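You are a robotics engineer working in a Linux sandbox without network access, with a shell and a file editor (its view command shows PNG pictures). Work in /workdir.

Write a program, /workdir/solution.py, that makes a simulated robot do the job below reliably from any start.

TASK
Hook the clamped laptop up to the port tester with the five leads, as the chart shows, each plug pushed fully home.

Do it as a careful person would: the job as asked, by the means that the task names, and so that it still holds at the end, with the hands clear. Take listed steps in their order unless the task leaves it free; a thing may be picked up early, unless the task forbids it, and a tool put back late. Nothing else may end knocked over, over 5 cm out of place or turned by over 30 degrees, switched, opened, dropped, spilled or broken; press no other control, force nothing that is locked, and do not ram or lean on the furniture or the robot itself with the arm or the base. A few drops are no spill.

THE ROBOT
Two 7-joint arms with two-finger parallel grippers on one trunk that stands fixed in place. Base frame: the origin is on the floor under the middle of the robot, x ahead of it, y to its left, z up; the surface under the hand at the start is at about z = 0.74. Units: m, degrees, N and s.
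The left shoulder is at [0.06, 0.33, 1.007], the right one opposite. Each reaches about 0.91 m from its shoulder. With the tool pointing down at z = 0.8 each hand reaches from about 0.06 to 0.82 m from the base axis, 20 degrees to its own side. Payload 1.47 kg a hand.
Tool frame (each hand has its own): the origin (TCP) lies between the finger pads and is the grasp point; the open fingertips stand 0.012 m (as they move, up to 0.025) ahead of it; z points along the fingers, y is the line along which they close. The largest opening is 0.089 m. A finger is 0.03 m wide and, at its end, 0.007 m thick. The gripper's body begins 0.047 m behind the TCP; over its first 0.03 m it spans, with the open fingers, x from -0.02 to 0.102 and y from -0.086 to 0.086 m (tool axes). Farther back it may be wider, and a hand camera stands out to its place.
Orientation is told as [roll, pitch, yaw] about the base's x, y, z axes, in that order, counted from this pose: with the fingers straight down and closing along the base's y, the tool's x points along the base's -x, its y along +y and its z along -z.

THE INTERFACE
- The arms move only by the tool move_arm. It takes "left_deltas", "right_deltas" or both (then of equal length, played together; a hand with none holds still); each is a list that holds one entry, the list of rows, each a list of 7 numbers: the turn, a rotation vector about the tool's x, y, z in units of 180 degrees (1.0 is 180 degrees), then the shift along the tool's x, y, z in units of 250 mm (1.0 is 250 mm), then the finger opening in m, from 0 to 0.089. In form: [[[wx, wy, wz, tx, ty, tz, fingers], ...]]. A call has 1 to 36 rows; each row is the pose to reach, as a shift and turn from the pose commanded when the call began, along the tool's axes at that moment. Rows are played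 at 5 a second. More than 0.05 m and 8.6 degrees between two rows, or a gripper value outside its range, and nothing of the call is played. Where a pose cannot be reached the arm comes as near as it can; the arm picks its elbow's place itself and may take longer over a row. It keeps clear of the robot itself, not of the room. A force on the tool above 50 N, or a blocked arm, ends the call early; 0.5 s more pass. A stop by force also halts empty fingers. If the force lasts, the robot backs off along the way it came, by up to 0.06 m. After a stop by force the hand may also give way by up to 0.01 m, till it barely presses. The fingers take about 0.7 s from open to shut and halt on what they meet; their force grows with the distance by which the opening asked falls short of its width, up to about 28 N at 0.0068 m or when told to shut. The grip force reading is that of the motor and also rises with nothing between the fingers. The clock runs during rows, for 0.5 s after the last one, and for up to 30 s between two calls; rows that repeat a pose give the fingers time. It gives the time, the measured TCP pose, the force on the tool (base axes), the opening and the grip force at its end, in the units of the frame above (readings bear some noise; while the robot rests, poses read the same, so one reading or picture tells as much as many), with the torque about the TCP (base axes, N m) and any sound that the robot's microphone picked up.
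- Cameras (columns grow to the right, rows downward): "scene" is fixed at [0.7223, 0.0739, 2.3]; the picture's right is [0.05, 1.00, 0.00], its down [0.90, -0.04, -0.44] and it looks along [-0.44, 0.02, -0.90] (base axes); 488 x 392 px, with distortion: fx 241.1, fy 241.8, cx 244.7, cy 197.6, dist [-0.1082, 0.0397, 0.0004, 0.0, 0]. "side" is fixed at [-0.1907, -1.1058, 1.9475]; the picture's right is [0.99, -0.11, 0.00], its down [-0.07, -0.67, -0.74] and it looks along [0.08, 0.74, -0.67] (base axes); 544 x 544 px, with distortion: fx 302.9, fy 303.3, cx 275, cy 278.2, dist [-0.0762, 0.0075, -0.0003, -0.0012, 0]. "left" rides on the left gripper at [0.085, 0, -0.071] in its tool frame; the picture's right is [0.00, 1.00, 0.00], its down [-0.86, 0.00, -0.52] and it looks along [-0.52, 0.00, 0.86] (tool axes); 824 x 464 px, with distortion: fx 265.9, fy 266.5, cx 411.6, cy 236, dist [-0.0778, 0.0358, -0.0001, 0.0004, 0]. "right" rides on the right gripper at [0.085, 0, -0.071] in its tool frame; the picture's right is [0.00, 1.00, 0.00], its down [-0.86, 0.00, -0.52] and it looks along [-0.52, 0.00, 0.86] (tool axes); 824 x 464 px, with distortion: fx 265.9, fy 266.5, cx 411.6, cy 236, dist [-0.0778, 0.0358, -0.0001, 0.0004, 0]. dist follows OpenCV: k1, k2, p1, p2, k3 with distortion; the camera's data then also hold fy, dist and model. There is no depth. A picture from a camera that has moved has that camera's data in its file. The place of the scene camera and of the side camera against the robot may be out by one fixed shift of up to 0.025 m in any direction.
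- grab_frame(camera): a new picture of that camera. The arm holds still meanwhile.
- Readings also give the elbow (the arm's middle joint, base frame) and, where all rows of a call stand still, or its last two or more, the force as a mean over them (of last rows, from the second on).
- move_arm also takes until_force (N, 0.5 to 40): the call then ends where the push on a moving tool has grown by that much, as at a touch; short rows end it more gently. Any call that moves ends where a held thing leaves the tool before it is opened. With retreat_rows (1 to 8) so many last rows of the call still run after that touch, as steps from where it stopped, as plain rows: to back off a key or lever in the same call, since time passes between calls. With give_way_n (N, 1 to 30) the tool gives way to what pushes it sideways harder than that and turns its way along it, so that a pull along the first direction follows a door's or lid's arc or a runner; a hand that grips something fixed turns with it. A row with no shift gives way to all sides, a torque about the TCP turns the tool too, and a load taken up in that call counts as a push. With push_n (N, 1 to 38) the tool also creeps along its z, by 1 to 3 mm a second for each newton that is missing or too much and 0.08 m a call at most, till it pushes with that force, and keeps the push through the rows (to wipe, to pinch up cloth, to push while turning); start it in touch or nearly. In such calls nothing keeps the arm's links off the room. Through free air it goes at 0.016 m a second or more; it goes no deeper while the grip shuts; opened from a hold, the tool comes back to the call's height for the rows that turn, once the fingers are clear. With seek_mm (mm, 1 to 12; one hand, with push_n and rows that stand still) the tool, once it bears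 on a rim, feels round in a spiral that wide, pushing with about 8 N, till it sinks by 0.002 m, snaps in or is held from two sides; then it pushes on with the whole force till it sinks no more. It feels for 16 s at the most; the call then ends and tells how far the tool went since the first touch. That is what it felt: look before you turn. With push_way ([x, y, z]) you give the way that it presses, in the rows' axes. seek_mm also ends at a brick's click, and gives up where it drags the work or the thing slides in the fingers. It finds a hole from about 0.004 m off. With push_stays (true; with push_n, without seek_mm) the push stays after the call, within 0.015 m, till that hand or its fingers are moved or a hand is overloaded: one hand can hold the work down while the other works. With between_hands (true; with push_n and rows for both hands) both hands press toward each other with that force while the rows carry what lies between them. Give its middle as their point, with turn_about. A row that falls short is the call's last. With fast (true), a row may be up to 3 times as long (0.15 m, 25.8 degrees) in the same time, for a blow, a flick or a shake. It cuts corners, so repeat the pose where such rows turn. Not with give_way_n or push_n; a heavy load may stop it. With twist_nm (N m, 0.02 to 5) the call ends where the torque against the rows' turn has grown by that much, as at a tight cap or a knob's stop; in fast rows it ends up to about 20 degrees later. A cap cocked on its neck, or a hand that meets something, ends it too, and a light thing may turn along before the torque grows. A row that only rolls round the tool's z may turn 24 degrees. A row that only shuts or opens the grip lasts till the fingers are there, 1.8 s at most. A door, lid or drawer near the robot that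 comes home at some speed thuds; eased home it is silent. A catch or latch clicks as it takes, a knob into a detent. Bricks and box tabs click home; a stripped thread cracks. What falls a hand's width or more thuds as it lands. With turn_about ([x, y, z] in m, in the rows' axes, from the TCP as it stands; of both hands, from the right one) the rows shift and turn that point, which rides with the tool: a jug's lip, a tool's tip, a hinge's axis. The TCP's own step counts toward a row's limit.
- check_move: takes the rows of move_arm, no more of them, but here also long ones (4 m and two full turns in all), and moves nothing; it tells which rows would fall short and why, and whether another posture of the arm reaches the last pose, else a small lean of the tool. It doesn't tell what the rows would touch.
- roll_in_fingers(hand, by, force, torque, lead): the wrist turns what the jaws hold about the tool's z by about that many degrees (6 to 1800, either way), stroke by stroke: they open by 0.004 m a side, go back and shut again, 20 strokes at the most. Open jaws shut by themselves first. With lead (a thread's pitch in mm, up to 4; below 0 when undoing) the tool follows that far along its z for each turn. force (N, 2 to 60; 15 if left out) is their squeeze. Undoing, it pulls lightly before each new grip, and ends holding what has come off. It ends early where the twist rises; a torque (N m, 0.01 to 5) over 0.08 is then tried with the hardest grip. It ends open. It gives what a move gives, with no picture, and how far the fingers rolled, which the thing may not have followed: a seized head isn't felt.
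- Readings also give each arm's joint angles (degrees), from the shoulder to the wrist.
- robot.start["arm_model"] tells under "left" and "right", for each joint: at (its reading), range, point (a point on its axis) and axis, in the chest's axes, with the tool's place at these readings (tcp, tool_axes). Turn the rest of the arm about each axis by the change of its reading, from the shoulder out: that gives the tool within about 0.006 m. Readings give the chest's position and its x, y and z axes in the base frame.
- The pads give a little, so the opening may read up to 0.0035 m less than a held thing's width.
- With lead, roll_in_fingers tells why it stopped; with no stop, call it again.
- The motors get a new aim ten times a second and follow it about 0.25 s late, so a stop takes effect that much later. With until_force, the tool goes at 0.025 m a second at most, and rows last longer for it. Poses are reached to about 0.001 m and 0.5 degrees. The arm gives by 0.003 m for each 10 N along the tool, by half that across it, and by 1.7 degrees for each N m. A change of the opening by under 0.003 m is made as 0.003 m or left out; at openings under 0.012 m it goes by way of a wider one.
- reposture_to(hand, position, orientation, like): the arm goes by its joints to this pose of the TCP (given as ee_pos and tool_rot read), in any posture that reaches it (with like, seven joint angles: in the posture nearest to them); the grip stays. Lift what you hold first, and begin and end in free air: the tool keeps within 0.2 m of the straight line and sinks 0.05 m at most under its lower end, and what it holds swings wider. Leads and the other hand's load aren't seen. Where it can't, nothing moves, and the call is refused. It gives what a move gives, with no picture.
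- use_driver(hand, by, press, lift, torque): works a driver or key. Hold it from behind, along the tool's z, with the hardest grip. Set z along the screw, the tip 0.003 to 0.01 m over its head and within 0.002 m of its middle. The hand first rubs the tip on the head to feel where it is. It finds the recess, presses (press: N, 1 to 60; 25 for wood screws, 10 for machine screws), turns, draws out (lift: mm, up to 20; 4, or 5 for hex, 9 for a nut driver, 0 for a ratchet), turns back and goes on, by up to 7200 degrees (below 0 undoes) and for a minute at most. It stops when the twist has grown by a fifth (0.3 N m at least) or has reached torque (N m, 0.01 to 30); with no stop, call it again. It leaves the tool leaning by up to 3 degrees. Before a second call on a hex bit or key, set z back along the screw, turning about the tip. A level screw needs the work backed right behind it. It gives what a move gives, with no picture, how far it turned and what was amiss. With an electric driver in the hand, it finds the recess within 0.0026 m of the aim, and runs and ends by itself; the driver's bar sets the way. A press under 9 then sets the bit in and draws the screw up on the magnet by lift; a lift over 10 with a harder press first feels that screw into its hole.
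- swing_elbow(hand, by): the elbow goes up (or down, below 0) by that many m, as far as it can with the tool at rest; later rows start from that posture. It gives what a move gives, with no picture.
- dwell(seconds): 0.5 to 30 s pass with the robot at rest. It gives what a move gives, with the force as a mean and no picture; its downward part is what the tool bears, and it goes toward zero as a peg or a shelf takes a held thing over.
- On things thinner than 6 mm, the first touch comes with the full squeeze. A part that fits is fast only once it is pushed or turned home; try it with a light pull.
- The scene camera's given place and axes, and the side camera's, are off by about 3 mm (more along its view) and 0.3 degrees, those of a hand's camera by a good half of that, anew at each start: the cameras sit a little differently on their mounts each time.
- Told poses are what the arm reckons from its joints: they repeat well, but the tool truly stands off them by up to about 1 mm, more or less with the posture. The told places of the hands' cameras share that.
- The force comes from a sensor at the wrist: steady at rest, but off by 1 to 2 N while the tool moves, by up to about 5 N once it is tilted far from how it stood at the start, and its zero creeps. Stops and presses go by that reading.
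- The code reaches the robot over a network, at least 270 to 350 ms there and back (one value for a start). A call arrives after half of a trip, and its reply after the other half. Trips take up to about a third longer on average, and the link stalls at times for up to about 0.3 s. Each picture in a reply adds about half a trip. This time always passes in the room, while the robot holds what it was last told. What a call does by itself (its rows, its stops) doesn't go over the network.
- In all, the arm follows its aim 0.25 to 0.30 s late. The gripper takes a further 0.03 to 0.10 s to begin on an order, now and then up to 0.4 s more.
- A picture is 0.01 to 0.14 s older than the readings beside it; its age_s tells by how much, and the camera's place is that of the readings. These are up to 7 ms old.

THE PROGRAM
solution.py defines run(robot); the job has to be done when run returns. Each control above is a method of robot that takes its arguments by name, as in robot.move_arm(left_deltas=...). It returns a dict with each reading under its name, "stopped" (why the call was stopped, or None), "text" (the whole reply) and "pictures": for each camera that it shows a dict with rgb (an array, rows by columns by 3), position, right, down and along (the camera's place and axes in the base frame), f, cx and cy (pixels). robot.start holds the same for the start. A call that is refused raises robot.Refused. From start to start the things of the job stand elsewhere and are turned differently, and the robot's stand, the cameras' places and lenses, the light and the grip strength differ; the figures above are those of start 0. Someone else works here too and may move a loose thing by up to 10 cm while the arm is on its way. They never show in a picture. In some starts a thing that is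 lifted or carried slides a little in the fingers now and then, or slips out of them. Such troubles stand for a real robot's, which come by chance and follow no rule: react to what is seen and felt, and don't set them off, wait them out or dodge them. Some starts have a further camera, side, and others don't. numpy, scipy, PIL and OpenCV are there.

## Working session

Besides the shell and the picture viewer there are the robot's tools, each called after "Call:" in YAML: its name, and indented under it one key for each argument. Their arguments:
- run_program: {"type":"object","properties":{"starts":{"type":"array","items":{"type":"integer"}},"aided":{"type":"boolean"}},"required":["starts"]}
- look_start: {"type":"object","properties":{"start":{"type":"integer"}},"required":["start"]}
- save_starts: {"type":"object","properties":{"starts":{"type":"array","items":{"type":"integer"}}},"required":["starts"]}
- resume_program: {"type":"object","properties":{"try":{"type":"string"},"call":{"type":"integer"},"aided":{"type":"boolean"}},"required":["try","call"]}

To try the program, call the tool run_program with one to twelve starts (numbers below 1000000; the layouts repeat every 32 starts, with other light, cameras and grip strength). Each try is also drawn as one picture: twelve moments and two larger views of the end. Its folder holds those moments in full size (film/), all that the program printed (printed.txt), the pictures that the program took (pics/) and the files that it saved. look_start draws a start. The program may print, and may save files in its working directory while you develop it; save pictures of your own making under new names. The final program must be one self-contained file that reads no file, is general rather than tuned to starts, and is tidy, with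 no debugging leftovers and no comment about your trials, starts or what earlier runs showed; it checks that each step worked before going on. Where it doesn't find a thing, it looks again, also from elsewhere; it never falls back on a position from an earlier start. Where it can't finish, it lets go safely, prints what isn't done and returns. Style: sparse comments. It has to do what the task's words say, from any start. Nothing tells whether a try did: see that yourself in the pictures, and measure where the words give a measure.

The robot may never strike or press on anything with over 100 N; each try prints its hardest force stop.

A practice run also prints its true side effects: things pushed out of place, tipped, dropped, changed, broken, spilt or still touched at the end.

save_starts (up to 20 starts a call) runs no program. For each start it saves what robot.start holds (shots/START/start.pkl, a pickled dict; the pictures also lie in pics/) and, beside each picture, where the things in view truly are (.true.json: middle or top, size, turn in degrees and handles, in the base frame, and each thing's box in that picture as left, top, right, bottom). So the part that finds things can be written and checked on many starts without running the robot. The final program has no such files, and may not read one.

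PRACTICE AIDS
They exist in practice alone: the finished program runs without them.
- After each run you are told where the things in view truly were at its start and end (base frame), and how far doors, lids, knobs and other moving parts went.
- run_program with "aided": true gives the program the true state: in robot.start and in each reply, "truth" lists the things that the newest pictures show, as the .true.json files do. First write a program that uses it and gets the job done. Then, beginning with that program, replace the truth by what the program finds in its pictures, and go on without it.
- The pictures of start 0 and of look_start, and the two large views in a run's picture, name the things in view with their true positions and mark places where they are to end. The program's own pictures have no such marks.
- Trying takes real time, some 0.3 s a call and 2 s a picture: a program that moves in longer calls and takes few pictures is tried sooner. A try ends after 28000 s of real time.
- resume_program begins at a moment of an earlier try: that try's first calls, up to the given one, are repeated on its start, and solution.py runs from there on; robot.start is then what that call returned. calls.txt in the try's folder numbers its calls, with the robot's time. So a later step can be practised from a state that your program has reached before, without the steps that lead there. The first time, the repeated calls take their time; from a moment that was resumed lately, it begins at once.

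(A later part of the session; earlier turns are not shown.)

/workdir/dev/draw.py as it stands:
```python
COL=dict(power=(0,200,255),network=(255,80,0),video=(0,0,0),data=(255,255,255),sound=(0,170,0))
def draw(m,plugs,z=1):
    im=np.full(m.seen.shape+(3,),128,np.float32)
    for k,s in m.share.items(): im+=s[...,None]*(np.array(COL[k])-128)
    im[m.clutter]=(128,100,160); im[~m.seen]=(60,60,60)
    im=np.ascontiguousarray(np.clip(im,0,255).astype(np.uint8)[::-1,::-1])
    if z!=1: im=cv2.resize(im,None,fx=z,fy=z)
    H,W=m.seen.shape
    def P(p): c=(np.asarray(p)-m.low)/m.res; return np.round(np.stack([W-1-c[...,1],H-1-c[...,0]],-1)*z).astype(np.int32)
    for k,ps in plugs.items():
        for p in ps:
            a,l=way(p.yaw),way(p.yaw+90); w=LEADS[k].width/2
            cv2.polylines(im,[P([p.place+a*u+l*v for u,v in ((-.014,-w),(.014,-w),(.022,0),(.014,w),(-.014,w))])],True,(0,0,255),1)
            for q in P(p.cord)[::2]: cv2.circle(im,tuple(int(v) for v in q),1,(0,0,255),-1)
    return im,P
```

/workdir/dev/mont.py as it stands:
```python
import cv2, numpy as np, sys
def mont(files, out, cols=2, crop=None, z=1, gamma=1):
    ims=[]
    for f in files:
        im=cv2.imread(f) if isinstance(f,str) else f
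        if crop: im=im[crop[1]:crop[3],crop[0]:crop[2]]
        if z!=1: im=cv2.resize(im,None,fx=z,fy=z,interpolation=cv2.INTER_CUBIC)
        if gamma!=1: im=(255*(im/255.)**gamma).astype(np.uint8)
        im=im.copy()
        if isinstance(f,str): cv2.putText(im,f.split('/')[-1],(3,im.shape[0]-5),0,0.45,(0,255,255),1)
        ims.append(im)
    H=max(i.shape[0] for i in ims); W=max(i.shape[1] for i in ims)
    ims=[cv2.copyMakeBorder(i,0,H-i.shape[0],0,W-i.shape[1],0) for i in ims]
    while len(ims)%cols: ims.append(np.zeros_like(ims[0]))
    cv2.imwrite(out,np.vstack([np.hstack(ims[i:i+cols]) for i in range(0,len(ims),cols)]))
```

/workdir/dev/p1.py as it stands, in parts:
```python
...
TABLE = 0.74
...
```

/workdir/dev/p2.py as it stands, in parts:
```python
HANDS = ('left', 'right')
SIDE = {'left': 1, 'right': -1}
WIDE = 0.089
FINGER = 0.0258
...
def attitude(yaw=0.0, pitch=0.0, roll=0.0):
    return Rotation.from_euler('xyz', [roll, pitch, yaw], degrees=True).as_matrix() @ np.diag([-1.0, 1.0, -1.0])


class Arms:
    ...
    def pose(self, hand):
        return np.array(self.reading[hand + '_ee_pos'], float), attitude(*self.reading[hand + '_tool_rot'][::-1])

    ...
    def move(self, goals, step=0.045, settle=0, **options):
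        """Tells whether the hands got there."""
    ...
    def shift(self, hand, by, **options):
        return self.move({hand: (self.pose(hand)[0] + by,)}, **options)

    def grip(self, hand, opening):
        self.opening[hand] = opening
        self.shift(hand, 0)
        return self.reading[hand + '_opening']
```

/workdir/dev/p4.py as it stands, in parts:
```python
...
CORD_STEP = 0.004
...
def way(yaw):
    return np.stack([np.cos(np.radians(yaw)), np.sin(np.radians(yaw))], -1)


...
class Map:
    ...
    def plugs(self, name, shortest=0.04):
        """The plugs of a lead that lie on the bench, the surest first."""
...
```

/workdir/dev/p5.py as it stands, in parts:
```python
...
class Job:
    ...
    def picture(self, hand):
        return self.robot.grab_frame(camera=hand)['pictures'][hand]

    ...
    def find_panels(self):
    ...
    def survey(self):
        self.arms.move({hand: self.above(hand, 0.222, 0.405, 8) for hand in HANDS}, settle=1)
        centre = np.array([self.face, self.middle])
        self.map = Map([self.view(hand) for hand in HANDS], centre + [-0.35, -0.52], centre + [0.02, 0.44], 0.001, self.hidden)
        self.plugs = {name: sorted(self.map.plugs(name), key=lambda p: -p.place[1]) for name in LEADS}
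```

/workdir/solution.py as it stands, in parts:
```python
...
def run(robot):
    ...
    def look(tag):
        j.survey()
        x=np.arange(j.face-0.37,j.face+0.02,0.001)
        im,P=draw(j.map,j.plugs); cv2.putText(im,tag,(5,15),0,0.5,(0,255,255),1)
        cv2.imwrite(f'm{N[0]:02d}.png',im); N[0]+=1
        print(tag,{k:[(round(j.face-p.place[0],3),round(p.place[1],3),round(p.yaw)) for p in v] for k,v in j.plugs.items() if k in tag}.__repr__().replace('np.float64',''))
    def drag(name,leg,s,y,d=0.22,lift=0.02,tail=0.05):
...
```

Call:
run_program:
  starts: [8,4,9,7]

```text
start 8: the program ran to its end; ended at 117 s after 74 calls; force stops 0; side effects: none; picture: runs/012_start8/film.png
truly, at the start (base frame, m): power lead middle [0.382, 0.103, 0.743]; power plug middle [0.516, 0.073, 0.746], turned -115.0 degrees; power plug middle [0.491, 0.02, 0.746], turned -115.0 degrees; network lead middle [0.45, -0.422, 0.743]; network plug middle [0.572, -0.355, 0.747], turned -73.0 degrees; network plug middle [0.589, -0.411, 0.747], turned -73.0 degrees; video lead middle [0.412, -0.081, 0.743]; video plug middle [0.545, -0.046, 0.746], turned -87.0 degrees; video plug middle [0.547, -0.104, 0.746], turned -87.0 degrees; data lead middle [0.36, 0.223, 0.743]; data plug middle [0.493, 0.189, 0.745], turned -116.0 degrees; data plug middle [0.467, 0.137, 0.745], turned -116.0 degrees; sound lead middle [0.393, -0.293, 0.743]; sound plug middle [0.517, -0.229, 0.745], turned -75.0 degrees; sound plug middle [0.533, -0.285, 0.745], turned -75.0 degrees; swab tube middle [0.625, -0.487, 0.784], turned -90.0 degrees
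truly, at the end (base frame, m): power lead middle [0.382, 0.103, 0.743]; power plug middle [0.516, 0.073, 0.746], turned -115.0 degrees; power plug middle [0.491, 0.02, 0.746], turned -115.0 degrees; network lead middle [0.326, -0.273, 0.743]; network plug middle [0.45, -0.293, 0.747], turned -120.0 degrees; network plug middle [0.45, -0.36, 0.747], turned -117.0 degrees; video lead middle [0.285, -0.034, 0.738]; video plug middle [0.42, -0.032, 0.746], turned -99.0 degrees; video plug middle [0.416, -0.072, 0.746], turned -97.0 degrees; data lead middle [0.273, 0.207, 0.736]; data plug middle [0.41, 0.219, 0.745], turned -100.0 degrees; data plug middle [0.399, 0.154, 0.745], turned -98.0 degrees; sound lead middle [0.314, -0.141, 0.742]; sound plug middle [0.457, -0.197, 0.745], turned -116.0 degrees; sound plug middle [0.415, -0.191, 0.745], turned -97.0 degrees; swab tube middle [0.625, -0.487, 0.784], turned -90.0 degrees
left shift 0.37601205706596375 [-0.0012  0.0011 -0.0011]
right shift 0.4857979118824005 [-0.0009 -0.0006  0.0007]
left panel 0.9310433527742488 [ 0.6346  0.0604  0.7804 -0.2387]
right panel 0.8376370593220814 [ 0.6356 -0.2523  0.7813  0.05  ]
start power network video data sound {'power': [((0.121), (0.073), -25), ((0.146), (0.02), -25)], 'network': [((0.065), (-0.359), 19), ((0.048), (-0.415), 20)], 'video': [((0.092), (-0.046), 5), ((0.089), (-0.108), 0)], 'data': [((0.138), (0.186), -32), ((0.168), (0.138), -26)], 'sound': [((0.121), (-0.233), 15), ((0.106), (-0.289), 16)]}
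(0.685, -2)
data left [True, True, True, True, True, True] dz 0.0007 grip 0.0029 0.0029 h -26 target 0.22 0.21
data leg0 s0.17 y0.21 {'data': [((0.225), (0.219), -14), ((0.235), (0.157), -8)]}
power left [True, True, False, True, True, True] dz 0.0103 grip 0.0 0.0 h -25 target 0.22 0.095
power leg0 s0.1 y0.095 {'power': [((0.121), (0.073), -26), ((0.145), (0.02), -25)]}
video right [True, True, True, True, True, True] dz 0.0007 grip 0.0029 0.0029 h 2 target 0.22 -0.02
video leg1 s0.17 y-0.02 {'video': [((0.216), (-0.031), -8), ((0.221), (-0.071), -5)]}
sound right [True, True, True, True, True, True] dz -0.0 grip 0.0036 0.0032 h 15 target 0.22 -0.135
sound leg1 s0.1 y-0.135 {'sound': [((0.222), (-0.194), -7), ((0.18), (-0.198), -26)]}
network right [True, True, True, True, True, True] dz -0.0004 grip 0.0032 0.0032 h 16 target 0.17 -0.25
network leg0 s0.17 y-0.25 {'network': [((0.187), (-0.296), -30), ((0.187), (-0.362), -25)]}

start 4: the program ran to its end; ended at 108 s after 61 calls; force stops 0; side effects: none; picture: runs/012_start4/film.png
truly, at the start (base frame, m): power lead middle [0.298, -0.005, 0.741]; power plug middle [0.433, 0.02, 0.746], turned -92.0 degrees; power plug middle [0.431, -0.038, 0.746], turned -92.0 degrees; network lead middle [0.439, -0.336, 0.744]; network plug middle [0.577, -0.317, 0.747], turned -92.0 degrees; network plug middle [0.572, -0.374, 0.747], turned -92.0 degrees; video lead middle [0.383, 0.006, 0.745]; video plug middle [0.518, -0.008, 0.746], turned -112.0 degrees; video plug middle [0.497, -0.062, 0.746], turned -112.0 degrees; data lead middle [0.479, 0.096, 0.743]; data plug middle [0.6, 0.159, 0.745], turned -75.0 degrees; data plug middle [0.615, 0.103, 0.745], turned -75.0 degrees; sound lead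 middle [0.421, -0.259, 0.744]; sound plug middle [0.52, -0.162, 0.745], turned -54.0 degrees; sound plug middle [0.554, -0.21, 0.745], turned -58.0 degrees; swab tube middle [0.625, -0.437, 0.784], turned -90.0 degrees
truly, at the end (base frame, m): power lead middle [0.293, -0.013, 0.738]; power plug middle [0.419, -0.024, 0.746], turned -104.0 degrees; power plug middle [0.431, -0.039, 0.746], turned -92.0 degrees; network lead middle [0.254, -0.335, 0.725]; network plug middle [0.311, -0.216, 0.748], turned -86.0 degrees; network plug middle [0.427, -0.378, 0.747], turned -89.0 degrees; video lead middle [0.296, -0.068, 0.741]; video plug middle [0.417, 0.001, 0.747], turned -68.0 degrees; video plug middle [0.429, -0.07, 0.746], turned -86.0 degrees; data lead middle [0.276, 0.211, 0.737]; data plug middle [0.409, 0.215, 0.745], turned -108.0 degrees; data plug middle [0.4, 0.137, 0.745], turned -110.0 degrees; sound lead middle [0.293, -0.195, 0.74]; sound plug middle [0.417, -0.173, 0.745], turned -93.0 degrees; sound plug middle [0.437, -0.21, 0.745], turned -99.0 degrees; swab tube middle [0.625, -0.437, 0.784], turned -90.0 degrees
left shift 0.3463917672634125 [ 0.0004 -0.001  -0.001 ]
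right shift 0.42593804001808167 [ 0.0019 -0.0003  0.0018]
left panel 0.9193220858948188 [0.6345 0.1099 0.7804 0.0841]
right panel 0.8500483086375854 [ 0.6353 -0.2006  0.7796 -0.1087]
start power network video data sound {'power': [((0.203), (0.019), 1), ((0.205), (-0.039), 0)], 'network': [((0.061), (-0.318), 0), ((0.066), (-0.375), 0)], 'video': [((0.119), (-0.008), -21), ((0.139), (-0.064), -24)], 'data': [((0.034), (0.159), 15), ((0.021), (0.103), 17)], 'sound': [((0.118), (-0.165), 36), ((0.085), (-0.213), 33)]}
(0.6350000000000001, -1)
network right [True, True, True, True, False, False] dz -0.0005 grip 0.0032 0.0029 h -5 target 0.22 -0.36
network leg1 s0.17 y-0.36 {'network': [((0.203), (-0.309), 10), ((0.209), (-0.38), 8)]}
sound right [True, True, True, True, True, True] dz 0.0003 grip 0.0032 0.0032 h 33 target 0.22 -0.2
sound leg0 s0.17 y-0.2 {'sound': [((0.22), (-0.174), -3), ((0.201), (-0.211), -10)]}
data left [True, True, True, True, True, True] dz -0.0002 grip 0.0032 0.0029 h 15 target 0.22 0.22
data leg0 s0.17 y0.22 {'data': [((0.226), (0.215), -17), ((0.235), (0.136), -20)]}
video left [True, True, True, True, True, True] dz 0.0004 grip 0.0032 0.0032 h -16 target 0.22 -0.09
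video leg0 s0.15 y-0.09 {'video': [((0.219), (-0.0), 22), ((0.206), (-0.072), 1)]}
missing power

start 9: the program ran to its end; ended at 75 s after 48 calls; force stops 0; side effects: none; picture: runs/012_start9/film.png
truly, at the start (base frame, m): power lead middle [0.473, 0.009, 0.744]; power plug middle [0.563, 0.112, 0.746], turned -52.0 degrees; power plug middle [0.598, 0.067, 0.746], turned -54.0 degrees; network lead middle [0.433, -0.314, 0.743]; network plug middle [0.552, -0.241, 0.747], turned -70.0 degrees; network plug middle [0.571, -0.295, 0.747], turned -70.0 degrees; video lead middle [0.405, 0.015, 0.745]; video plug middle [0.532, 0.059, 0.746], turned -81.0 degrees; video plug middle [0.544, 0.004, 0.746], turned -89.0 degrees; data lead middle [0.341, 0.22, 0.743]; data plug middle [0.47, 0.268, 0.745], turned -82.0 degrees; data plug middle [0.478, 0.211, 0.745], turned -82.0 degrees; sound lead middle [0.435, -0.039, 0.744]; sound plug middle [0.573, -0.041, 0.746], turned -106.0 degrees; sound plug middle [0.563, -0.098, 0.745], turned -101.0 degrees; swab tube middle [0.625, -0.387, 0.784], turned -90.0 degrees
truly, at the end (base frame, m): power lead middle [0.419, 0.0, 0.744]; power plug middle [0.51, 0.092, 0.746], turned -59.0 degrees; power plug middle [0.546, 0.063, 0.746], turned -61.0 degrees; network lead middle [0.433, -0.314, 0.743]; network plug middle [0.552, -0.241, 0.747], turned -70.0 degrees; network plug middle [0.571, -0.295, 0.747], turned -70.0 degrees; video lead middle [0.31, -0.044, 0.743]; video plug middle [0.423, 0.015, 0.746], turned -74.0 degrees; video plug middle [0.451, -0.019, 0.746], turned -72.0 degrees; data lead middle [0.341, 0.22, 0.743]; data plug middle [0.47, 0.268, 0.745], turned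 -82.0 degrees; data plug middle [0.478, 0.211, 0.745], turned -82.0 degrees; sound lead middle [0.298, -0.105, 0.741]; sound plug middle [0.437, -0.042, 0.746], turned -74.0 degrees; sound plug middle [0.424, -0.111, 0.745], turned -77.0 degrees; swab tube middle [0.625, -0.387, 0.784], turned -90.0 degrees
left shift 0.4735008180141449 [-0.0006  0.      0.0021]
right shift 0.4264727532863617 [0.     0.0014 0.0022]
left panel 0.9424889909996137 [0.6355 0.1599 0.78   0.0965]
right panel 0.8446281169426398 [ 0.6351 -0.1491  0.7812 -0.0322]
start power network video data sound {'power': [((0.074), (0.111), 40), ((0.038), (0.066), 38)], 'network': [((0.086), (-0.242), 22), ((0.067), (-0.296), 23)], 'video': [((0.105), (0.059), 11), ((0.093), (0.002), 0)], 'data': [((0.165), (0.269), 9), ((0.157), (0.211), 8)], 'sound': [((0.066), (-0.04), -17), ((0.076), (-0.098), -11)]}
(0.685, 0)
video left [True, True, True, True, True, True] dz 0.0001 grip 0.0029 0.0029 h 4 target 0.22 0.0
video leg0 s0.17 y0.0 {'video': [((0.218), (0.019), -1), ((0.175), (-0.01), -3)]}
sound right [True, True, True, True, True, True] dz 0.0027 grip 0.0029 0.0023 h -8 target 0.22 -0.12
sound leg1 s0.17 y-0.12 {'sound': [((0.201), (-0.042), 16), ((0.214), (-0.111), 13)]}
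power left [True, False, False, True, True, True] dz 0.0097 grip 0.0 0.0 h 37 target 0.22 0.12
power leg0 s0.1 y0.12 {'power': [((0.126), (0.091), 34), ((0.09), (0.062), 31)]}

start 7: the program ran to its end; ended at 98 s after 61 calls; force stops 0; side effects: none; picture: runs/012_start7/film.png
truly, at the start (base frame, m): power lead middle [0.417, 0.219, 0.743]; power plug middle [0.549, 0.262, 0.746], turned -81.0 degrees; power plug middle [0.553, 0.2, 0.746], turned -83.0 degrees; network lead middle [0.492, -0.262, 0.743]; network plug middle [0.602, -0.176, 0.747], turned -64.0 degrees; network plug middle [0.628, -0.228, 0.747], turned -64.0 degrees; video lead middle [0.506, 0.069, 0.744]; video plug middle [0.618, 0.145, 0.746], turned -73.0 degrees; video plug middle [0.643, 0.092, 0.746], turned -71.0 degrees; data lead middle [0.526, 0.197, 0.744]; data plug middle [0.628, 0.277, 0.745], turned -71.0 degrees; data plug middle [0.666, 0.228, 0.745], turned -65.0 degrees; sound lead middle [0.46, 0.037, 0.744]; sound plug middle [0.6, 0.027, 0.746], turned -101.0 degrees; sound plug middle [0.584, -0.027, 0.745], turned -106.0 degrees; swab tube middle [0.675, -0.287, 0.784], turned -90.0 degrees
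truly, at the end (base frame, m): power lead middle [0.371, 0.286, 0.742]; power plug middle [0.497, 0.33, 0.746], turned -97.0 degrees; power plug middle [0.509, 0.22, 0.746], turned -103.0 degrees; network lead middle [0.492, -0.262, 0.743]; network plug middle [0.602, -0.176, 0.747], turned -64.0 degrees; network plug middle [0.628, -0.228, 0.747], turned -64.0 degrees; video lead middle [0.362, 0.058, 0.742]; video plug middle [0.465, 0.097, 0.746], turned -92.0 degrees; video plug middle [0.517, 0.066, 0.746], turned -82.0 degrees; data lead middle [0.347, 0.218, 0.74]; data plug middle [0.466, 0.287, 0.746], turned -65.0 degrees; data plug middle [0.468, 0.263, 0.746], turned -55.0 degrees; sound lead middle [0.328, -0.051, 0.737]; sound plug middle [0.457, 0.008, 0.745], turned -79.0 degrees; sound plug middle [0.464, -0.051, 0.745], turned -73.0 degrees; swab tube middle [0.675, -0.287, 0.784], turned -90.0 degrees
left shift 0.5560230612754822 [ 0.0023 -0.0018  0.0027]
right shift 0.34859588742256165 [-0.0021 -0.0004  0.0013]
left panel 0.9076426808970754 [0.6859 0.2594 0.781  0.0812]
right panel 0.8491096351975715 [ 0.6844 -0.0499  0.7809  0.1479]
start power network video data sound {'power': [((0.136), (0.261), 9), ((0.133), (0.199), 8)], 'network': [((0.086), (-0.177), 29), ((0.06), (-0.23), 29)], 'video': [((0.068), (0.145), 20), ((0.045), (0.09), 17)], 'data': [((0.056), (0.276), 19), ((0.019), (0.228), 26)], 'sound': [((0.09), (0.027), -11), ((0.105), (-0.027), -17)]}
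(0.7350000000000001, 2)
data left [True, True, True, True, True, True] dz 0.0001 grip 0.0032 0.0032 h 26 target 0.2 0.36
data leg1 s0.15 y0.36 {'data': [((0.163), (0.299), -20), ((0.195), (0.292), -14)]}
sound right [True, True, True, True, True, True] dz 0.0006 grip 0.0032 0.0028 h -16 target 0.22 -0.06
sound leg1 s0.18 y-0.06 {'sound': [((0.232), (0.007), 12), ((0.225), (-0.053), 16)]}
video left [True, True, True, True, True, True] dz 0.0003 grip 0.0032 0.0032 h 22 target 0.22 0.06
video leg0 s0.1 y0.06 {'video': [((0.221), (0.095), -4), ((0.17), (0.064), 6)]}
power left [True, True, False, True, True, True] dz 0.0037 grip 0.0016 0.0016 h -19 target 0.22 0.18
power leg0 s0.1 y0.18 {'power': [((0.187), (0.329), -8), ((0.176), (0.219), -12)]}
```

```bash
cd /workdir; python3 - <<'EOF'
import sys,glob; sys.path.insert(0,'dev')
import mont
mont.mont(sorted(glob.glob('runs/012_start8/m*.png'))+sorted(glob.glob('runs/012_start4/m*.png')),'v/a.png',3,z=0.65)
mont.mont(sorted(glob.glob('runs/012_start9/m*.png'))+sorted(glob.glob('runs/012_start7/m*.png')),'v/b.png',3,z=0.65)
EOF
```

```text
(no output)
```

View /workdir/v/a.png

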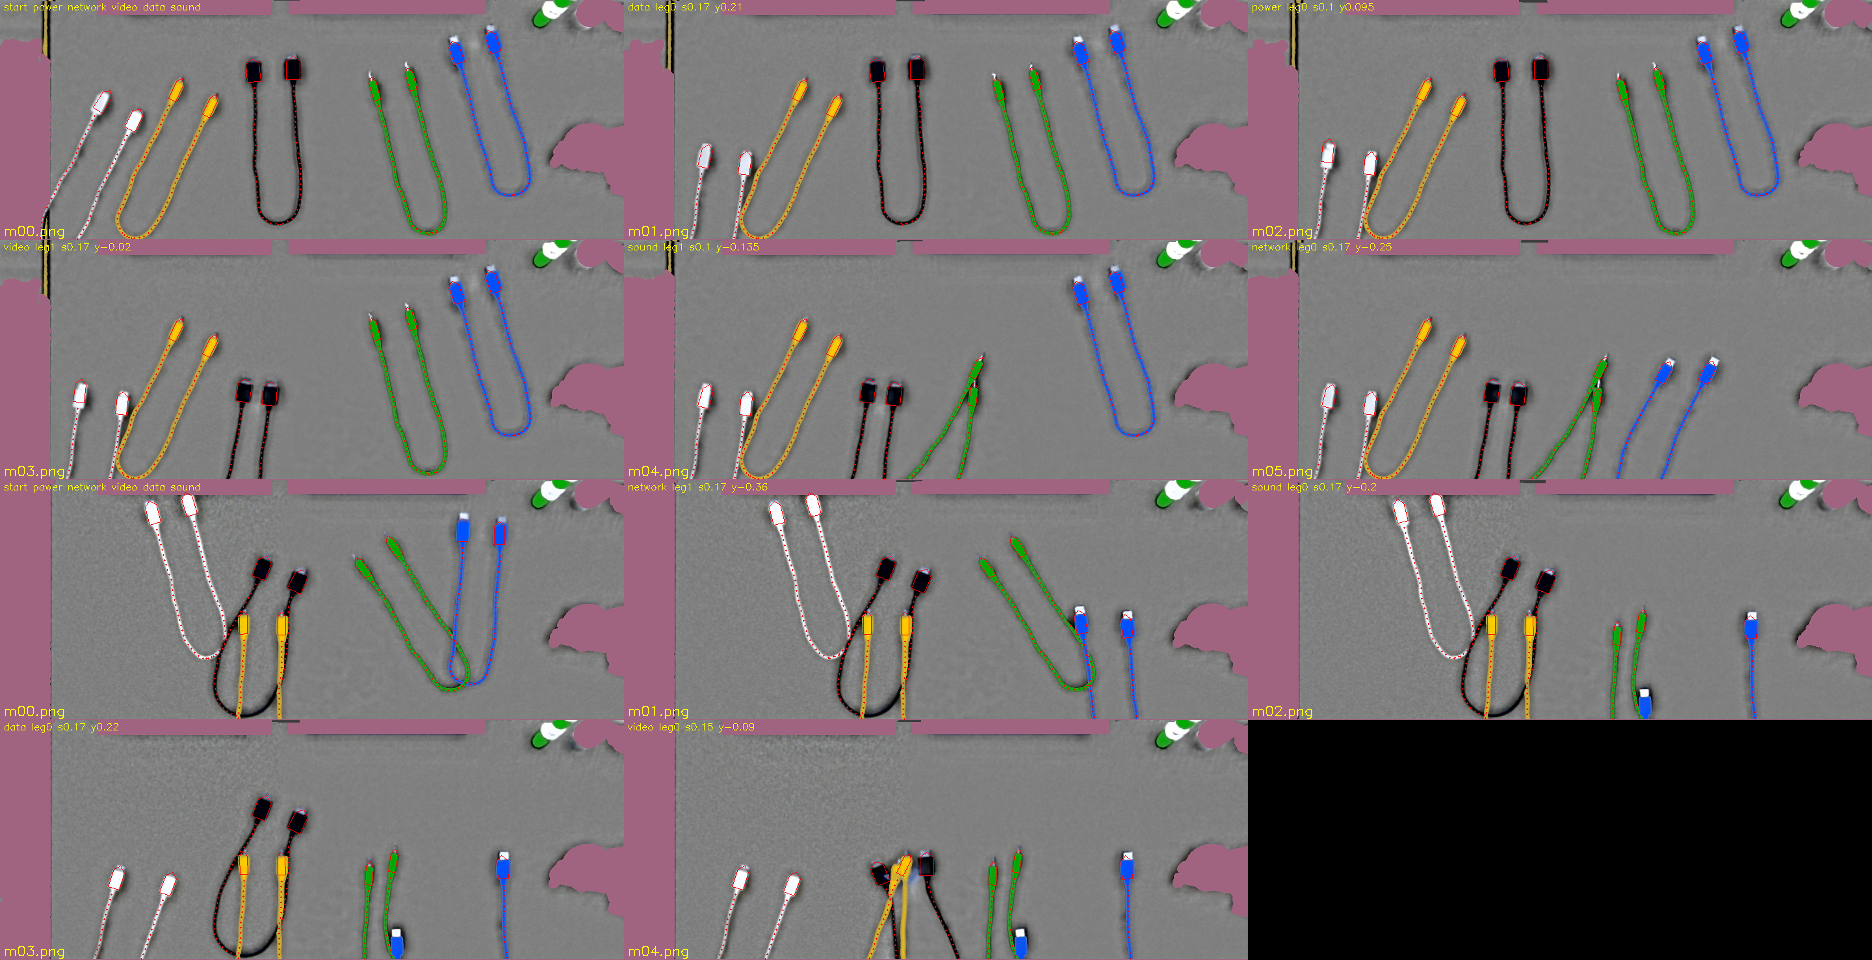

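View /workdir/v/b.png

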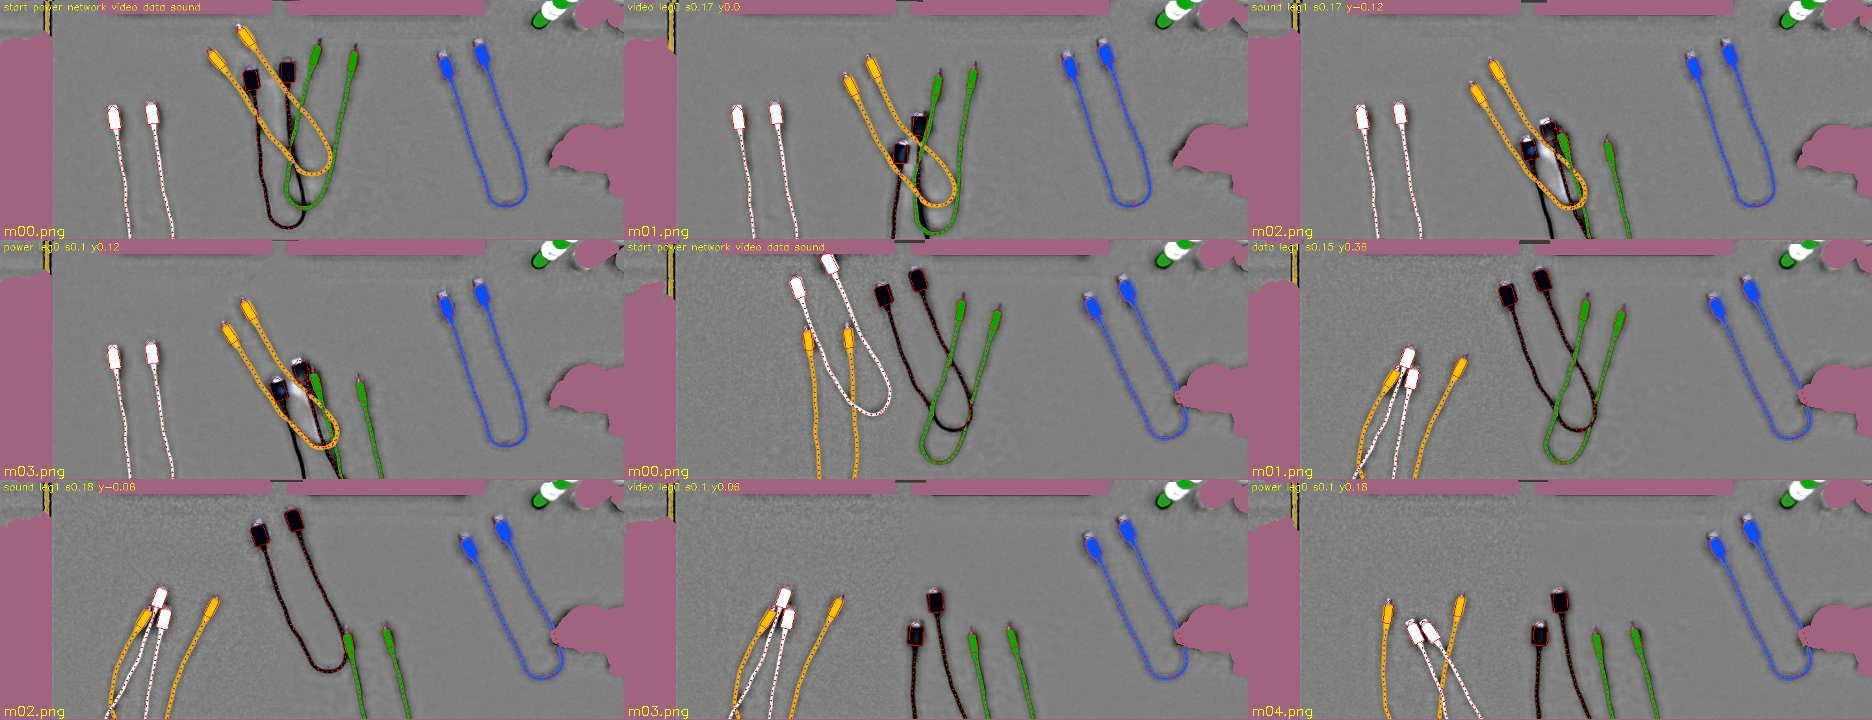

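```bash
cd /workdir; cat > dev/x2.py <<'EOF'

np.set_printoptions(precision=4,suppress=True,linewidth=200)
def run(robot):
    j=Job(robot); a=j.arms
    j.find_panels()
    N=[0]
    def look(tag):
        j.survey()
        im,P=draw(j.map,j.plugs); cv2.putText(im,tag,(5,15),0,0.5,(0,255,255),1)
        cv2.imwrite(f'm{N[0]:02d}.png',im); N[0]+=1
        print(tag,[[(round(j.face-p.place[0],3),round(p.place[1],3),round(p.yaw)) for p in v] for k,v in j.plugs.items() if k in tag].__repr__().replace('np.float64',''))
    def hang(name,leg,s,y,d=0.22,tilt=0):
        ps=j.plugs[name]
        if len(ps)<2: return print('missing',name)
        c=ps[leg].cord; i=min(int(s/CORD_STEP),len(c)-3)
        p=c[i]; t=c[i-2]-c[i+2]; yaw=np.degrees(np.arctan2(t[1],t[0]))
        m=np.mean([q.place for q in ps],0); k=min(len(ps[0].cord),len(ps[1].cord),46)-1
        v=m-(ps[0].cord[k]+ps[1].cord[k])/2; h=np.degrees(np.arctan2(v[1],v[0]))
        end=np.array([j.face-d,y])+((p-m)@way(h))*way(0)+((p-m)@way(h+90))*way(90)
        hand='left' if p[1]+end[1]>0 else 'right'; other=HANDS[hand=='left']
        if SIDE[hand]*yaw<-50: yaw+=180*SIDE[hand]
        z=TABLE+FINGER-0.0003
        a.opening[hand]=0.02
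        ok=[a.move({hand:(np.r_[p,z+0.06],attitude(yaw)),other:(np.array([0.5,np.clip(SIDE[other]*(0.3+max(SIDE[other]*p[1],SIDE[other]*y)),-0.55,0.55),0.98]),attitude(0,0,-40*SIDE[other]))})]
        ok+=[a.move({hand:(np.r_[p,z+0.015],attitude(yaw))})]
        ok+=[a.move({hand:(np.r_[p,z],attitude(yaw))},step=0.004,until_force=6)]
        zz=a.pose(hand)[0][2]-z
        g=a.grip(hand,0)
        def T(h_,tl): return Rotation.from_rotvec(np.radians(tl)*np.r_[way(h_+90),0]).as_matrix()
        ok+=[a.move({hand:(np.r_[p+0.03*way(h),z+0.14],T(h,tilt/2)@attitude(yaw))},step=0.025)]
        ok+=[a.move({hand:(np.r_[p+0.08*way(h),z+0.29],T(h,tilt)@attitude(yaw))},step=0.025)]
        cv2.imwrite(f's{N[0]:02d}.png',np.ascontiguousarray(j.picture(other)['rgb'][::-1,::-1,::-1]))
        ok+=[a.move({hand:(np.r_[end+[0.2,0],z+0.29],T(0,tilt)@attitude(yaw-h))},step=0.025,settle=4)]
        ok+=[a.move({hand:(np.r_[end+[0.16,0],z+0.17],T(0,tilt*0.7)@attitude(yaw-h))},step=0.02)]
        ok+=[a.move({hand:(np.r_[end+[0.04,0],z+0.03],attitude(yaw-h))},step=0.02)]
        ok+=[a.move({hand:(np.r_[end,z+0.004],attitude(yaw-h))},step=0.02)]
        print(name,hand,[int(o) for o in ok],'dz',round(zz,4),'grip',g,a.reading[hand+'_opening'],'h',round(h),'yaw',round(yaw),'target',d,y,a.sounds); a.sounds=''
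        a.grip(hand,0.02); a.shift(hand,[0,0,0.06]); a.opening[hand]=WIDE
        look(f'{name} leg{leg} s{s} y{y} t{tilt}')
    look('start')
    key=(round((j.face-0.635)/0.05), round(j.middle/0.05))
    if key==(1,-1):   # 3
        hang('sound',0,0.19,-0.13); hang('power',1,0.19,0.18,tilt=30); hang('video',0,0.225,0.0); hang('network',0,0.225,-0.25,tilt=30)
    elif key==(0,-1):  # 4
        hang('network',1,0.19,-0.36); hang('sound',0,0.225,-0.24); hang('data',0,0.19,0.22); hang('video',0,0.19,-0.12)
    elif key==(0,0):  # 9
        hang('power',1,0.17,0.13); hang('sound',1,0.19,-0.14); hang('video',0,0.19,0.0)
    else: # 7
        hang('data',1,0.19,0.36,0.2); hang('sound',0,0.225,-0.08); hang('video',0,0.225,0.06,tilt=30)
EOF
cat dev/p1.py dev/p2.py dev/p3.py dev/p4.py dev/p5.py dev/draw.py dev/x2.py > solution.py
```

```text
(no output)
```

Call:
run_program:
  starts: [3,4,9,7]

```text
start 3: the program ran to its end; ended at 136 s after 73 calls; force stops 0; side effects: none; picture: runs/013_start3/film.png
truly, at the start (base frame, m): power lead middle [0.474, 0.041, 0.743]; power plug middle [0.594, 0.106, 0.746], turned -79.0 degrees; power plug middle [0.613, 0.051, 0.746], turned -74.0 degrees; network lead middle [0.491, -0.351, 0.743]; network plug middle [0.621, -0.304, 0.747], turned -82.0 degrees; network plug middle [0.629, -0.362, 0.747], turned -82.0 degrees; video lead middle [0.45, 0.034, 0.745]; video plug middle [0.572, -0.038, 0.746], turned -131.0 degrees; video plug middle [0.523, -0.079, 0.746], turned -129.0 degrees; data lead middle [0.508, 0.296, 0.743]; data plug middle [0.632, 0.239, 0.745], turned -127.0 degrees; data plug middle [0.598, 0.193, 0.745], turned -127.0 degrees; sound lead middle [0.473, -0.153, 0.743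]; sound plug middle [0.613, -0.148, 0.745], turned -100.0 degrees; sound plug middle [0.603, -0.205, 0.745], turned -100.0 degrees
truly, at the end (base frame, m): power lead middle [0.307, 0.176, 0.728]; power plug middle [0.39, 0.151, 0.746], turned -147.0 degrees; power plug middle [0.449, 0.113, 0.746], turned -94.0 degrees; network lead middle [0.267, -0.244, 0.707]; network plug middle [0.393, -0.199, 0.747], turned -91.0 degrees; network plug middle [0.389, -0.293, 0.747], turned -93.0 degrees; video lead middle [0.278, 0.063, 0.716]; video plug middle [0.419, 0.094, 0.746], turned -96.0 degrees; video plug middle [0.386, 0.014, 0.746], turned -84.0 degrees; data lead middle [0.508, 0.296, 0.743]; data plug middle [0.632, 0.239, 0.745], turned -127.0 degrees; data plug middle [0.598, 0.193, 0.745], turned -127.0 degrees; sound lead middle [0.328, -0.125, 0.736]; sound plug middle [0.468, -0.121, 0.746], turned -91.0 degrees; sound plug middle [0.452, -0.109, 0.745], turned -73.0 degrees; swab tube middle [0.675, -0.437, 0.784], turned -90.0 degrees
left shift 0.5794735550880432 [-0.0006  0.0007  0.0009]
right shift 0.4587036967277527 [ 0.0003  0.0005 -0.0032]
left panel 0.9458993647434074 [ 0.6853  0.1089  0.781  -0.2535]
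right panel 0.837990987085401 [ 0.6842 -0.1989  0.7811  0.1711]
start []
sound right [1, 1, 1, 1, 1, 1, 1, 1, 1] dz -0.0002 grip 0.0035 0.0032 h -10 yaw 5 target 0.22 -0.13 
sound leg0 s0.19 y-0.13 t0 [[((0.237), (-0.11), 16), ((0.23), (-0.119), -4)]]
power left [1, 1, 1, 1, 1, 1, 1, 1, 1] dz 0.0022 grip 0.0027 0.0024 h 16 yaw -2 target 0.22 0.18 
power leg1 s0.19 y0.18 t30 [[((0.299), (0.148), -59), ((0.22), (0.145), 17)]]
video left [1, 1, 1, 1, 1, 1, 1, 1, 1] dz -0.0001 grip 0.0035 0.0035 h -70 yaw -6 target 0.22 0.0 
video leg0 s0.225 y0.0 t0 [[]]
network right [1, 1, 1, 1, 1, 1, 1, 1, 0] dz -0.0005 grip 0.0035 0.0032 h 7 yaw -93 target 0.22 -0.25 
network leg0 s0.225 y-0.25 t30 [[]]

start 4: the program ran to its end; ended at 142 s after 73 calls; force stops 0; side effects: sound lead a on the floor; sound lead b on the floor; picture: runs/013_start4/film.png
truly, at the start (base frame, m): power lead middle [0.298, -0.005, 0.741]; power plug middle [0.433, 0.02, 0.746], turned -92.0 degrees; power plug middle [0.431, -0.038, 0.746], turned -92.0 degrees; network lead middle [0.439, -0.336, 0.744]; network plug middle [0.577, -0.317, 0.747], turned -92.0 degrees; network plug middle [0.572, -0.374, 0.747], turned -92.0 degrees; video lead middle [0.383, 0.006, 0.745]; video plug middle [0.518, -0.008, 0.746], turned -112.0 degrees; video plug middle [0.497, -0.062, 0.746], turned -112.0 degrees; data lead middle [0.479, 0.096, 0.743]; data plug middle [0.6, 0.159, 0.745], turned -75.0 degrees; data plug middle [0.615, 0.103, 0.745], turned -75.0 degrees; sound lead middle [0.421, -0.259, 0.744]; sound plug middle [0.52, -0.162, 0.745], turned -54.0 degrees; sound plug middle [0.554, -0.21, 0.745], turned -58.0 degrees; swab tube middle [0.625, -0.437, 0.784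], turned -90.0 degrees
truly, at the end (base frame, m): power lead middle [0.298, -0.005, 0.74]; power plug middle [0.433, 0.02, 0.746], turned -92.0 degrees; power plug middle [0.431, -0.038, 0.746], turned -95.0 degrees; network lead middle [0.304, -0.385, 0.741]; network plug middle [0.437, -0.315, 0.747], turned -77.0 degrees; network plug middle [0.437, -0.416, 0.747], turned -76.0 degrees; video lead middle [0.254, -0.069, 0.723]; video plug middle [0.381, -0.063, 0.746], turned 90.0 degrees; video plug middle [0.35, -0.14, 0.746], turned 65.0 degrees; data lead middle [0.314, 0.236, 0.742]; data plug middle [0.448, 0.274, 0.746], turned -76.0 degrees; data plug middle [0.424, 0.284, 0.745], turned -52.0 degrees; sound lead middle [0.19, -0.146, 0.039]; swab tube middle [0.625, -0.437, 0.784], turned -90.0 degrees; spray bottle middle [0.625, -0.5, 0.799], turned -90.0 degrees; hookup chart middle [0.861, -0.243, 0.873], turned -89.0 degrees
left shift 0.3449011445045471 [ 0.0004 -0.001  -0.0011]
right shift 0.42373284697532654 [ 0.0019 -0.0003  0.0017]
left panel 0.9111480884522984 [0.6344 0.1098 0.7806 0.0504]
right panel 0.8498573773792207 [ 0.6353 -0.2006  0.7795 -0.0686]
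start []
network right [1, 1, 1, 1, 1, 1, 1, 1, 0] dz -0.0002 grip 0.0032 0.0029 h -5 yaw -20 target 0.22 -0.36 
network leg1 s0.19 y-0.36 t0 [[((0.194), (-0.34), 7), ((0.2), (-0.416), 14)]]
sound right [1, 1, 1, 1, 1, 1, 1, 1, 0] dz 0.0006 grip 0.0032 0.0032 h 35 yaw -97 target 0.22 -0.24 
sound leg0 s0.225 y-0.24 t0 [[]]
data left [1, 1, 1, 1, 1, 1, 1, 1, 0] dz -0.0003 grip 0.0036 0.0032 h 15 yaw 34 target 0.22 0.22 thudthud, thud
data leg0 s0.19 y0.22 t0 [[((0.211), (0.287), 42), ((0.182), (0.278), 18)]]
video right [1, 1, 1, 1, 1, 1, 1, 1, 1] dz 0.0001 grip 0.0032 0.0032 h -16 yaw 20 target 0.22 -0.12 
video leg0 s0.19 y-0.12 t0 [[((0.255), (-0.065), -2), ((0.292), (-0.139), -27)]]

start 9: the program ran to its end; ended at 103 s after 57 calls; force stops 0; side effects: none; picture: runs/013_start9/film.png
truly, at the start (base frame, m): power lead middle [0.473, 0.009, 0.744]; power plug middle [0.563, 0.112, 0.746], turned -52.0 degrees; power plug middle [0.598, 0.067, 0.746], turned -54.0 degrees; network lead middle [0.433, -0.314, 0.743]; network plug middle [0.552, -0.241, 0.747], turned -70.0 degrees; network plug middle [0.571, -0.295, 0.747], turned -70.0 degrees; video lead middle [0.405, 0.015, 0.745]; video plug middle [0.532, 0.059, 0.746], turned -81.0 degrees; video plug middle [0.544, 0.004, 0.746], turned -89.0 degrees; data lead middle [0.341, 0.22, 0.743]; data plug middle [0.47, 0.268, 0.745], turned -82.0 degrees; data plug middle [0.478, 0.211, 0.745], turned -82.0 degrees; sound lead middle [0.435, -0.039, 0.744]; sound plug middle [0.573, -0.041, 0.746], turned -106.0 degrees; sound plug middle [0.563, -0.098, 0.745], turned -101.0 degrees; swab tube middle [0.625, -0.387, 0.784], turned -90.0 degrees
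truly, at the end (base frame, m): power lead middle [0.475, 0.003, 0.743]; power plug middle [0.56, 0.111, 0.746], turned -41.0 degrees; power plug middle [0.595, 0.069, 0.746], turned -53.0 degrees; network lead middle [0.433, -0.314, 0.743]; network plug middle [0.552, -0.241, 0.747], turned -70.0 degrees; network plug middle [0.571, -0.295, 0.747], turned -70.0 degrees; video lead middle [0.281, 0.058, 0.734]; video plug middle [0.415, 0.052, 0.746], turned 88.0 degrees; video plug middle [0.4, 0.022, 0.746], turned 68.0 degrees; data lead middle [0.341, 0.22, 0.743]; data plug middle [0.47, 0.268, 0.745], turned -82.0 degrees; data plug middle [0.478, 0.211, 0.745], turned -82.0 degrees; sound lead middle [0.268, -0.194, 0.729]; sound plug middle [0.386, -0.166, 0.745], turned 109.0 degrees; sound plug middle [0.407, -0.199, 0.746], turned 89.0 degrees; swab tube middle [0.625, -0.387, 0.784], turned -90.0 degrees
left shift 0.471615195274353 [-0.0006  0.      0.0021]
right shift 0.4213223159313202 [0.     0.0014 0.0022]
left panel 0.9489385680386441 [0.6355 0.1599 0.78   0.1381]
right panel 0.8528890436458696 [ 0.6351 -0.1492  0.7811 -0.0266]
start []
power left [1, 1, 1, 0, 1, 1, 1, 1, 1] dz 0.002 grip 0.0 0.0 h 37 yaw 30 target 0.22 0.13 
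power leg1 s0.17 y0.13 t0 [[((0.074), (0.111), 40), ((0.039), (0.065), 38)]]
sound right [1, 1, 1, 1, 1, 1, 1, 1, 1] dz -0.0002 grip 0.0029 0.0029 h -12 yaw -31 target 0.22 -0.14 
sound leg1 s0.19 y-0.14 t0 [[((0.252), (-0.167), 19), ((0.23), (-0.199), -1)]]
video left [1, 1, 1, 1, 1, 1, 1, 1, 1] dz 0.0003 grip 0.0029 0.0023 h 25 yaw 26 target 0.22 0.0 
video leg0 s0.19 y0.0 t0 [[((0.221), (0.051), 0), ((0.235), (0.021), -20)]]

start 7: the program ran to its end; ended at 103 s after 57 calls; force stops 0; side effects: none; picture: runs/013_start7/film.png
truly, at the start (base frame, m): power lead middle [0.417, 0.219, 0.743]; power plug middle [0.549, 0.262, 0.746], turned -81.0 degrees; power plug middle [0.553, 0.2, 0.746], turned -83.0 degrees; network lead middle [0.492, -0.262, 0.743]; network plug middle [0.602, -0.176, 0.747], turned -64.0 degrees; network plug middle [0.628, -0.228, 0.747], turned -64.0 degrees; video lead middle [0.506, 0.069, 0.744]; video plug middle [0.618, 0.145, 0.746], turned -73.0 degrees; video plug middle [0.643, 0.092, 0.746], turned -71.0 degrees; data lead middle [0.526, 0.197, 0.744]; data plug middle [0.628, 0.277, 0.745], turned -71.0 degrees; data plug middle [0.666, 0.228, 0.745], turned -65.0 degrees; sound lead middle [0.46, 0.037, 0.744]; sound plug middle [0.6, 0.027, 0.746], turned -101.0 degrees; sound plug middle [0.584, -0.027, 0.745], turned -106.0 degrees; swab tube middle [0.675, -0.287, 0.784], turned -90.0 degrees
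truly, at the end (base frame, m): power lead middle [0.417, 0.219, 0.743]; power plug middle [0.549, 0.262, 0.746], turned -81.0 degrees; power plug middle [0.553, 0.199, 0.746], turned -83.0 degrees; network lead middle [0.492, -0.262, 0.743]; network plug middle [0.602, -0.176, 0.747], turned -64.0 degrees; network plug middle [0.628, -0.228, 0.747], turned -64.0 degrees; video lead middle [0.31, 0.069, 0.739]; video plug middle [0.45, 0.108, 0.746], turned -95.0 degrees; video plug middle [0.433, 0.011, 0.746], turned -96.0 degrees; data lead middle [0.349, 0.325, 0.751]; data plug middle [0.481, 0.354, 0.748], turned -7.0 degrees; data plug middle [0.48, 0.303, 0.748], turned -87.0 degrees; sound lead middle [0.277, -0.067, 0.721]; sound plug middle [0.417, -0.012, 0.746], turned -88.0 degrees; sound plug middle [0.397, -0.113, 0.746], turned -79.0 degrees; swab tube middle [0.675, -0.287, 0.784], turned -90.0 degrees
left shift 0.5592060685157776 [ 0.0023 -0.0018  0.0027]
right shift 0.3438800275325775 [-0.0021 -0.0004  0.0013]
left panel 0.934971281622799 [0.6857 0.2594 0.7812 0.0708]
right panel 0.85205449622418 [ 0.6843 -0.0499  0.781   0.1566]
start []
data left [1, 1, 1, 1, 1, 1, 1, 1, 1] dz -0.0 grip 0.0036 0.0032 h 26 yaw 10 target 0.2 0.36 
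data leg1 s0.19 y0.36 t0 [[((0.202), (0.352), 5), ((0.203), (0.3), -6)]]
sound right [1, 1, 1, 1, 1, 1, 1, 1, 1] dz 0.0009 grip 0.0032 0.0032 h -16 yaw -117 target 0.22 -0.08 
sound leg0 s0.225 y-0.08 t0 [[((0.272), (-0.013), 2)]]
video left [1, 1, 1, 1, 1, 1, 1, 1, 1] dz 0.0011 grip 0.0032 0.0028 h 21 yaw 98 target 0.22 0.06 
video leg0 s0.225 y0.06 t30 [[((0.234), (0.108), -3), ((0.254), (0.01), -6)]]
```

```bash
cd /workdir; python3 - <<'EOF'
import sys,glob; sys.path.insert(0,'dev')
import mont
mont.mont(sum([sorted(glob.glob(f'runs/013_start{n}/m*.png')) for n in (3,4,9,7)],[]),'v/a.png',3,z=0.65)
mont.mont(sum([sorted(glob.glob(f'runs/013_start{n}/s0*.png')) for n in (3,4,9,7)],[]),'v/b.png',3,z=0.7)
EOF
```

```text
(no output)
```

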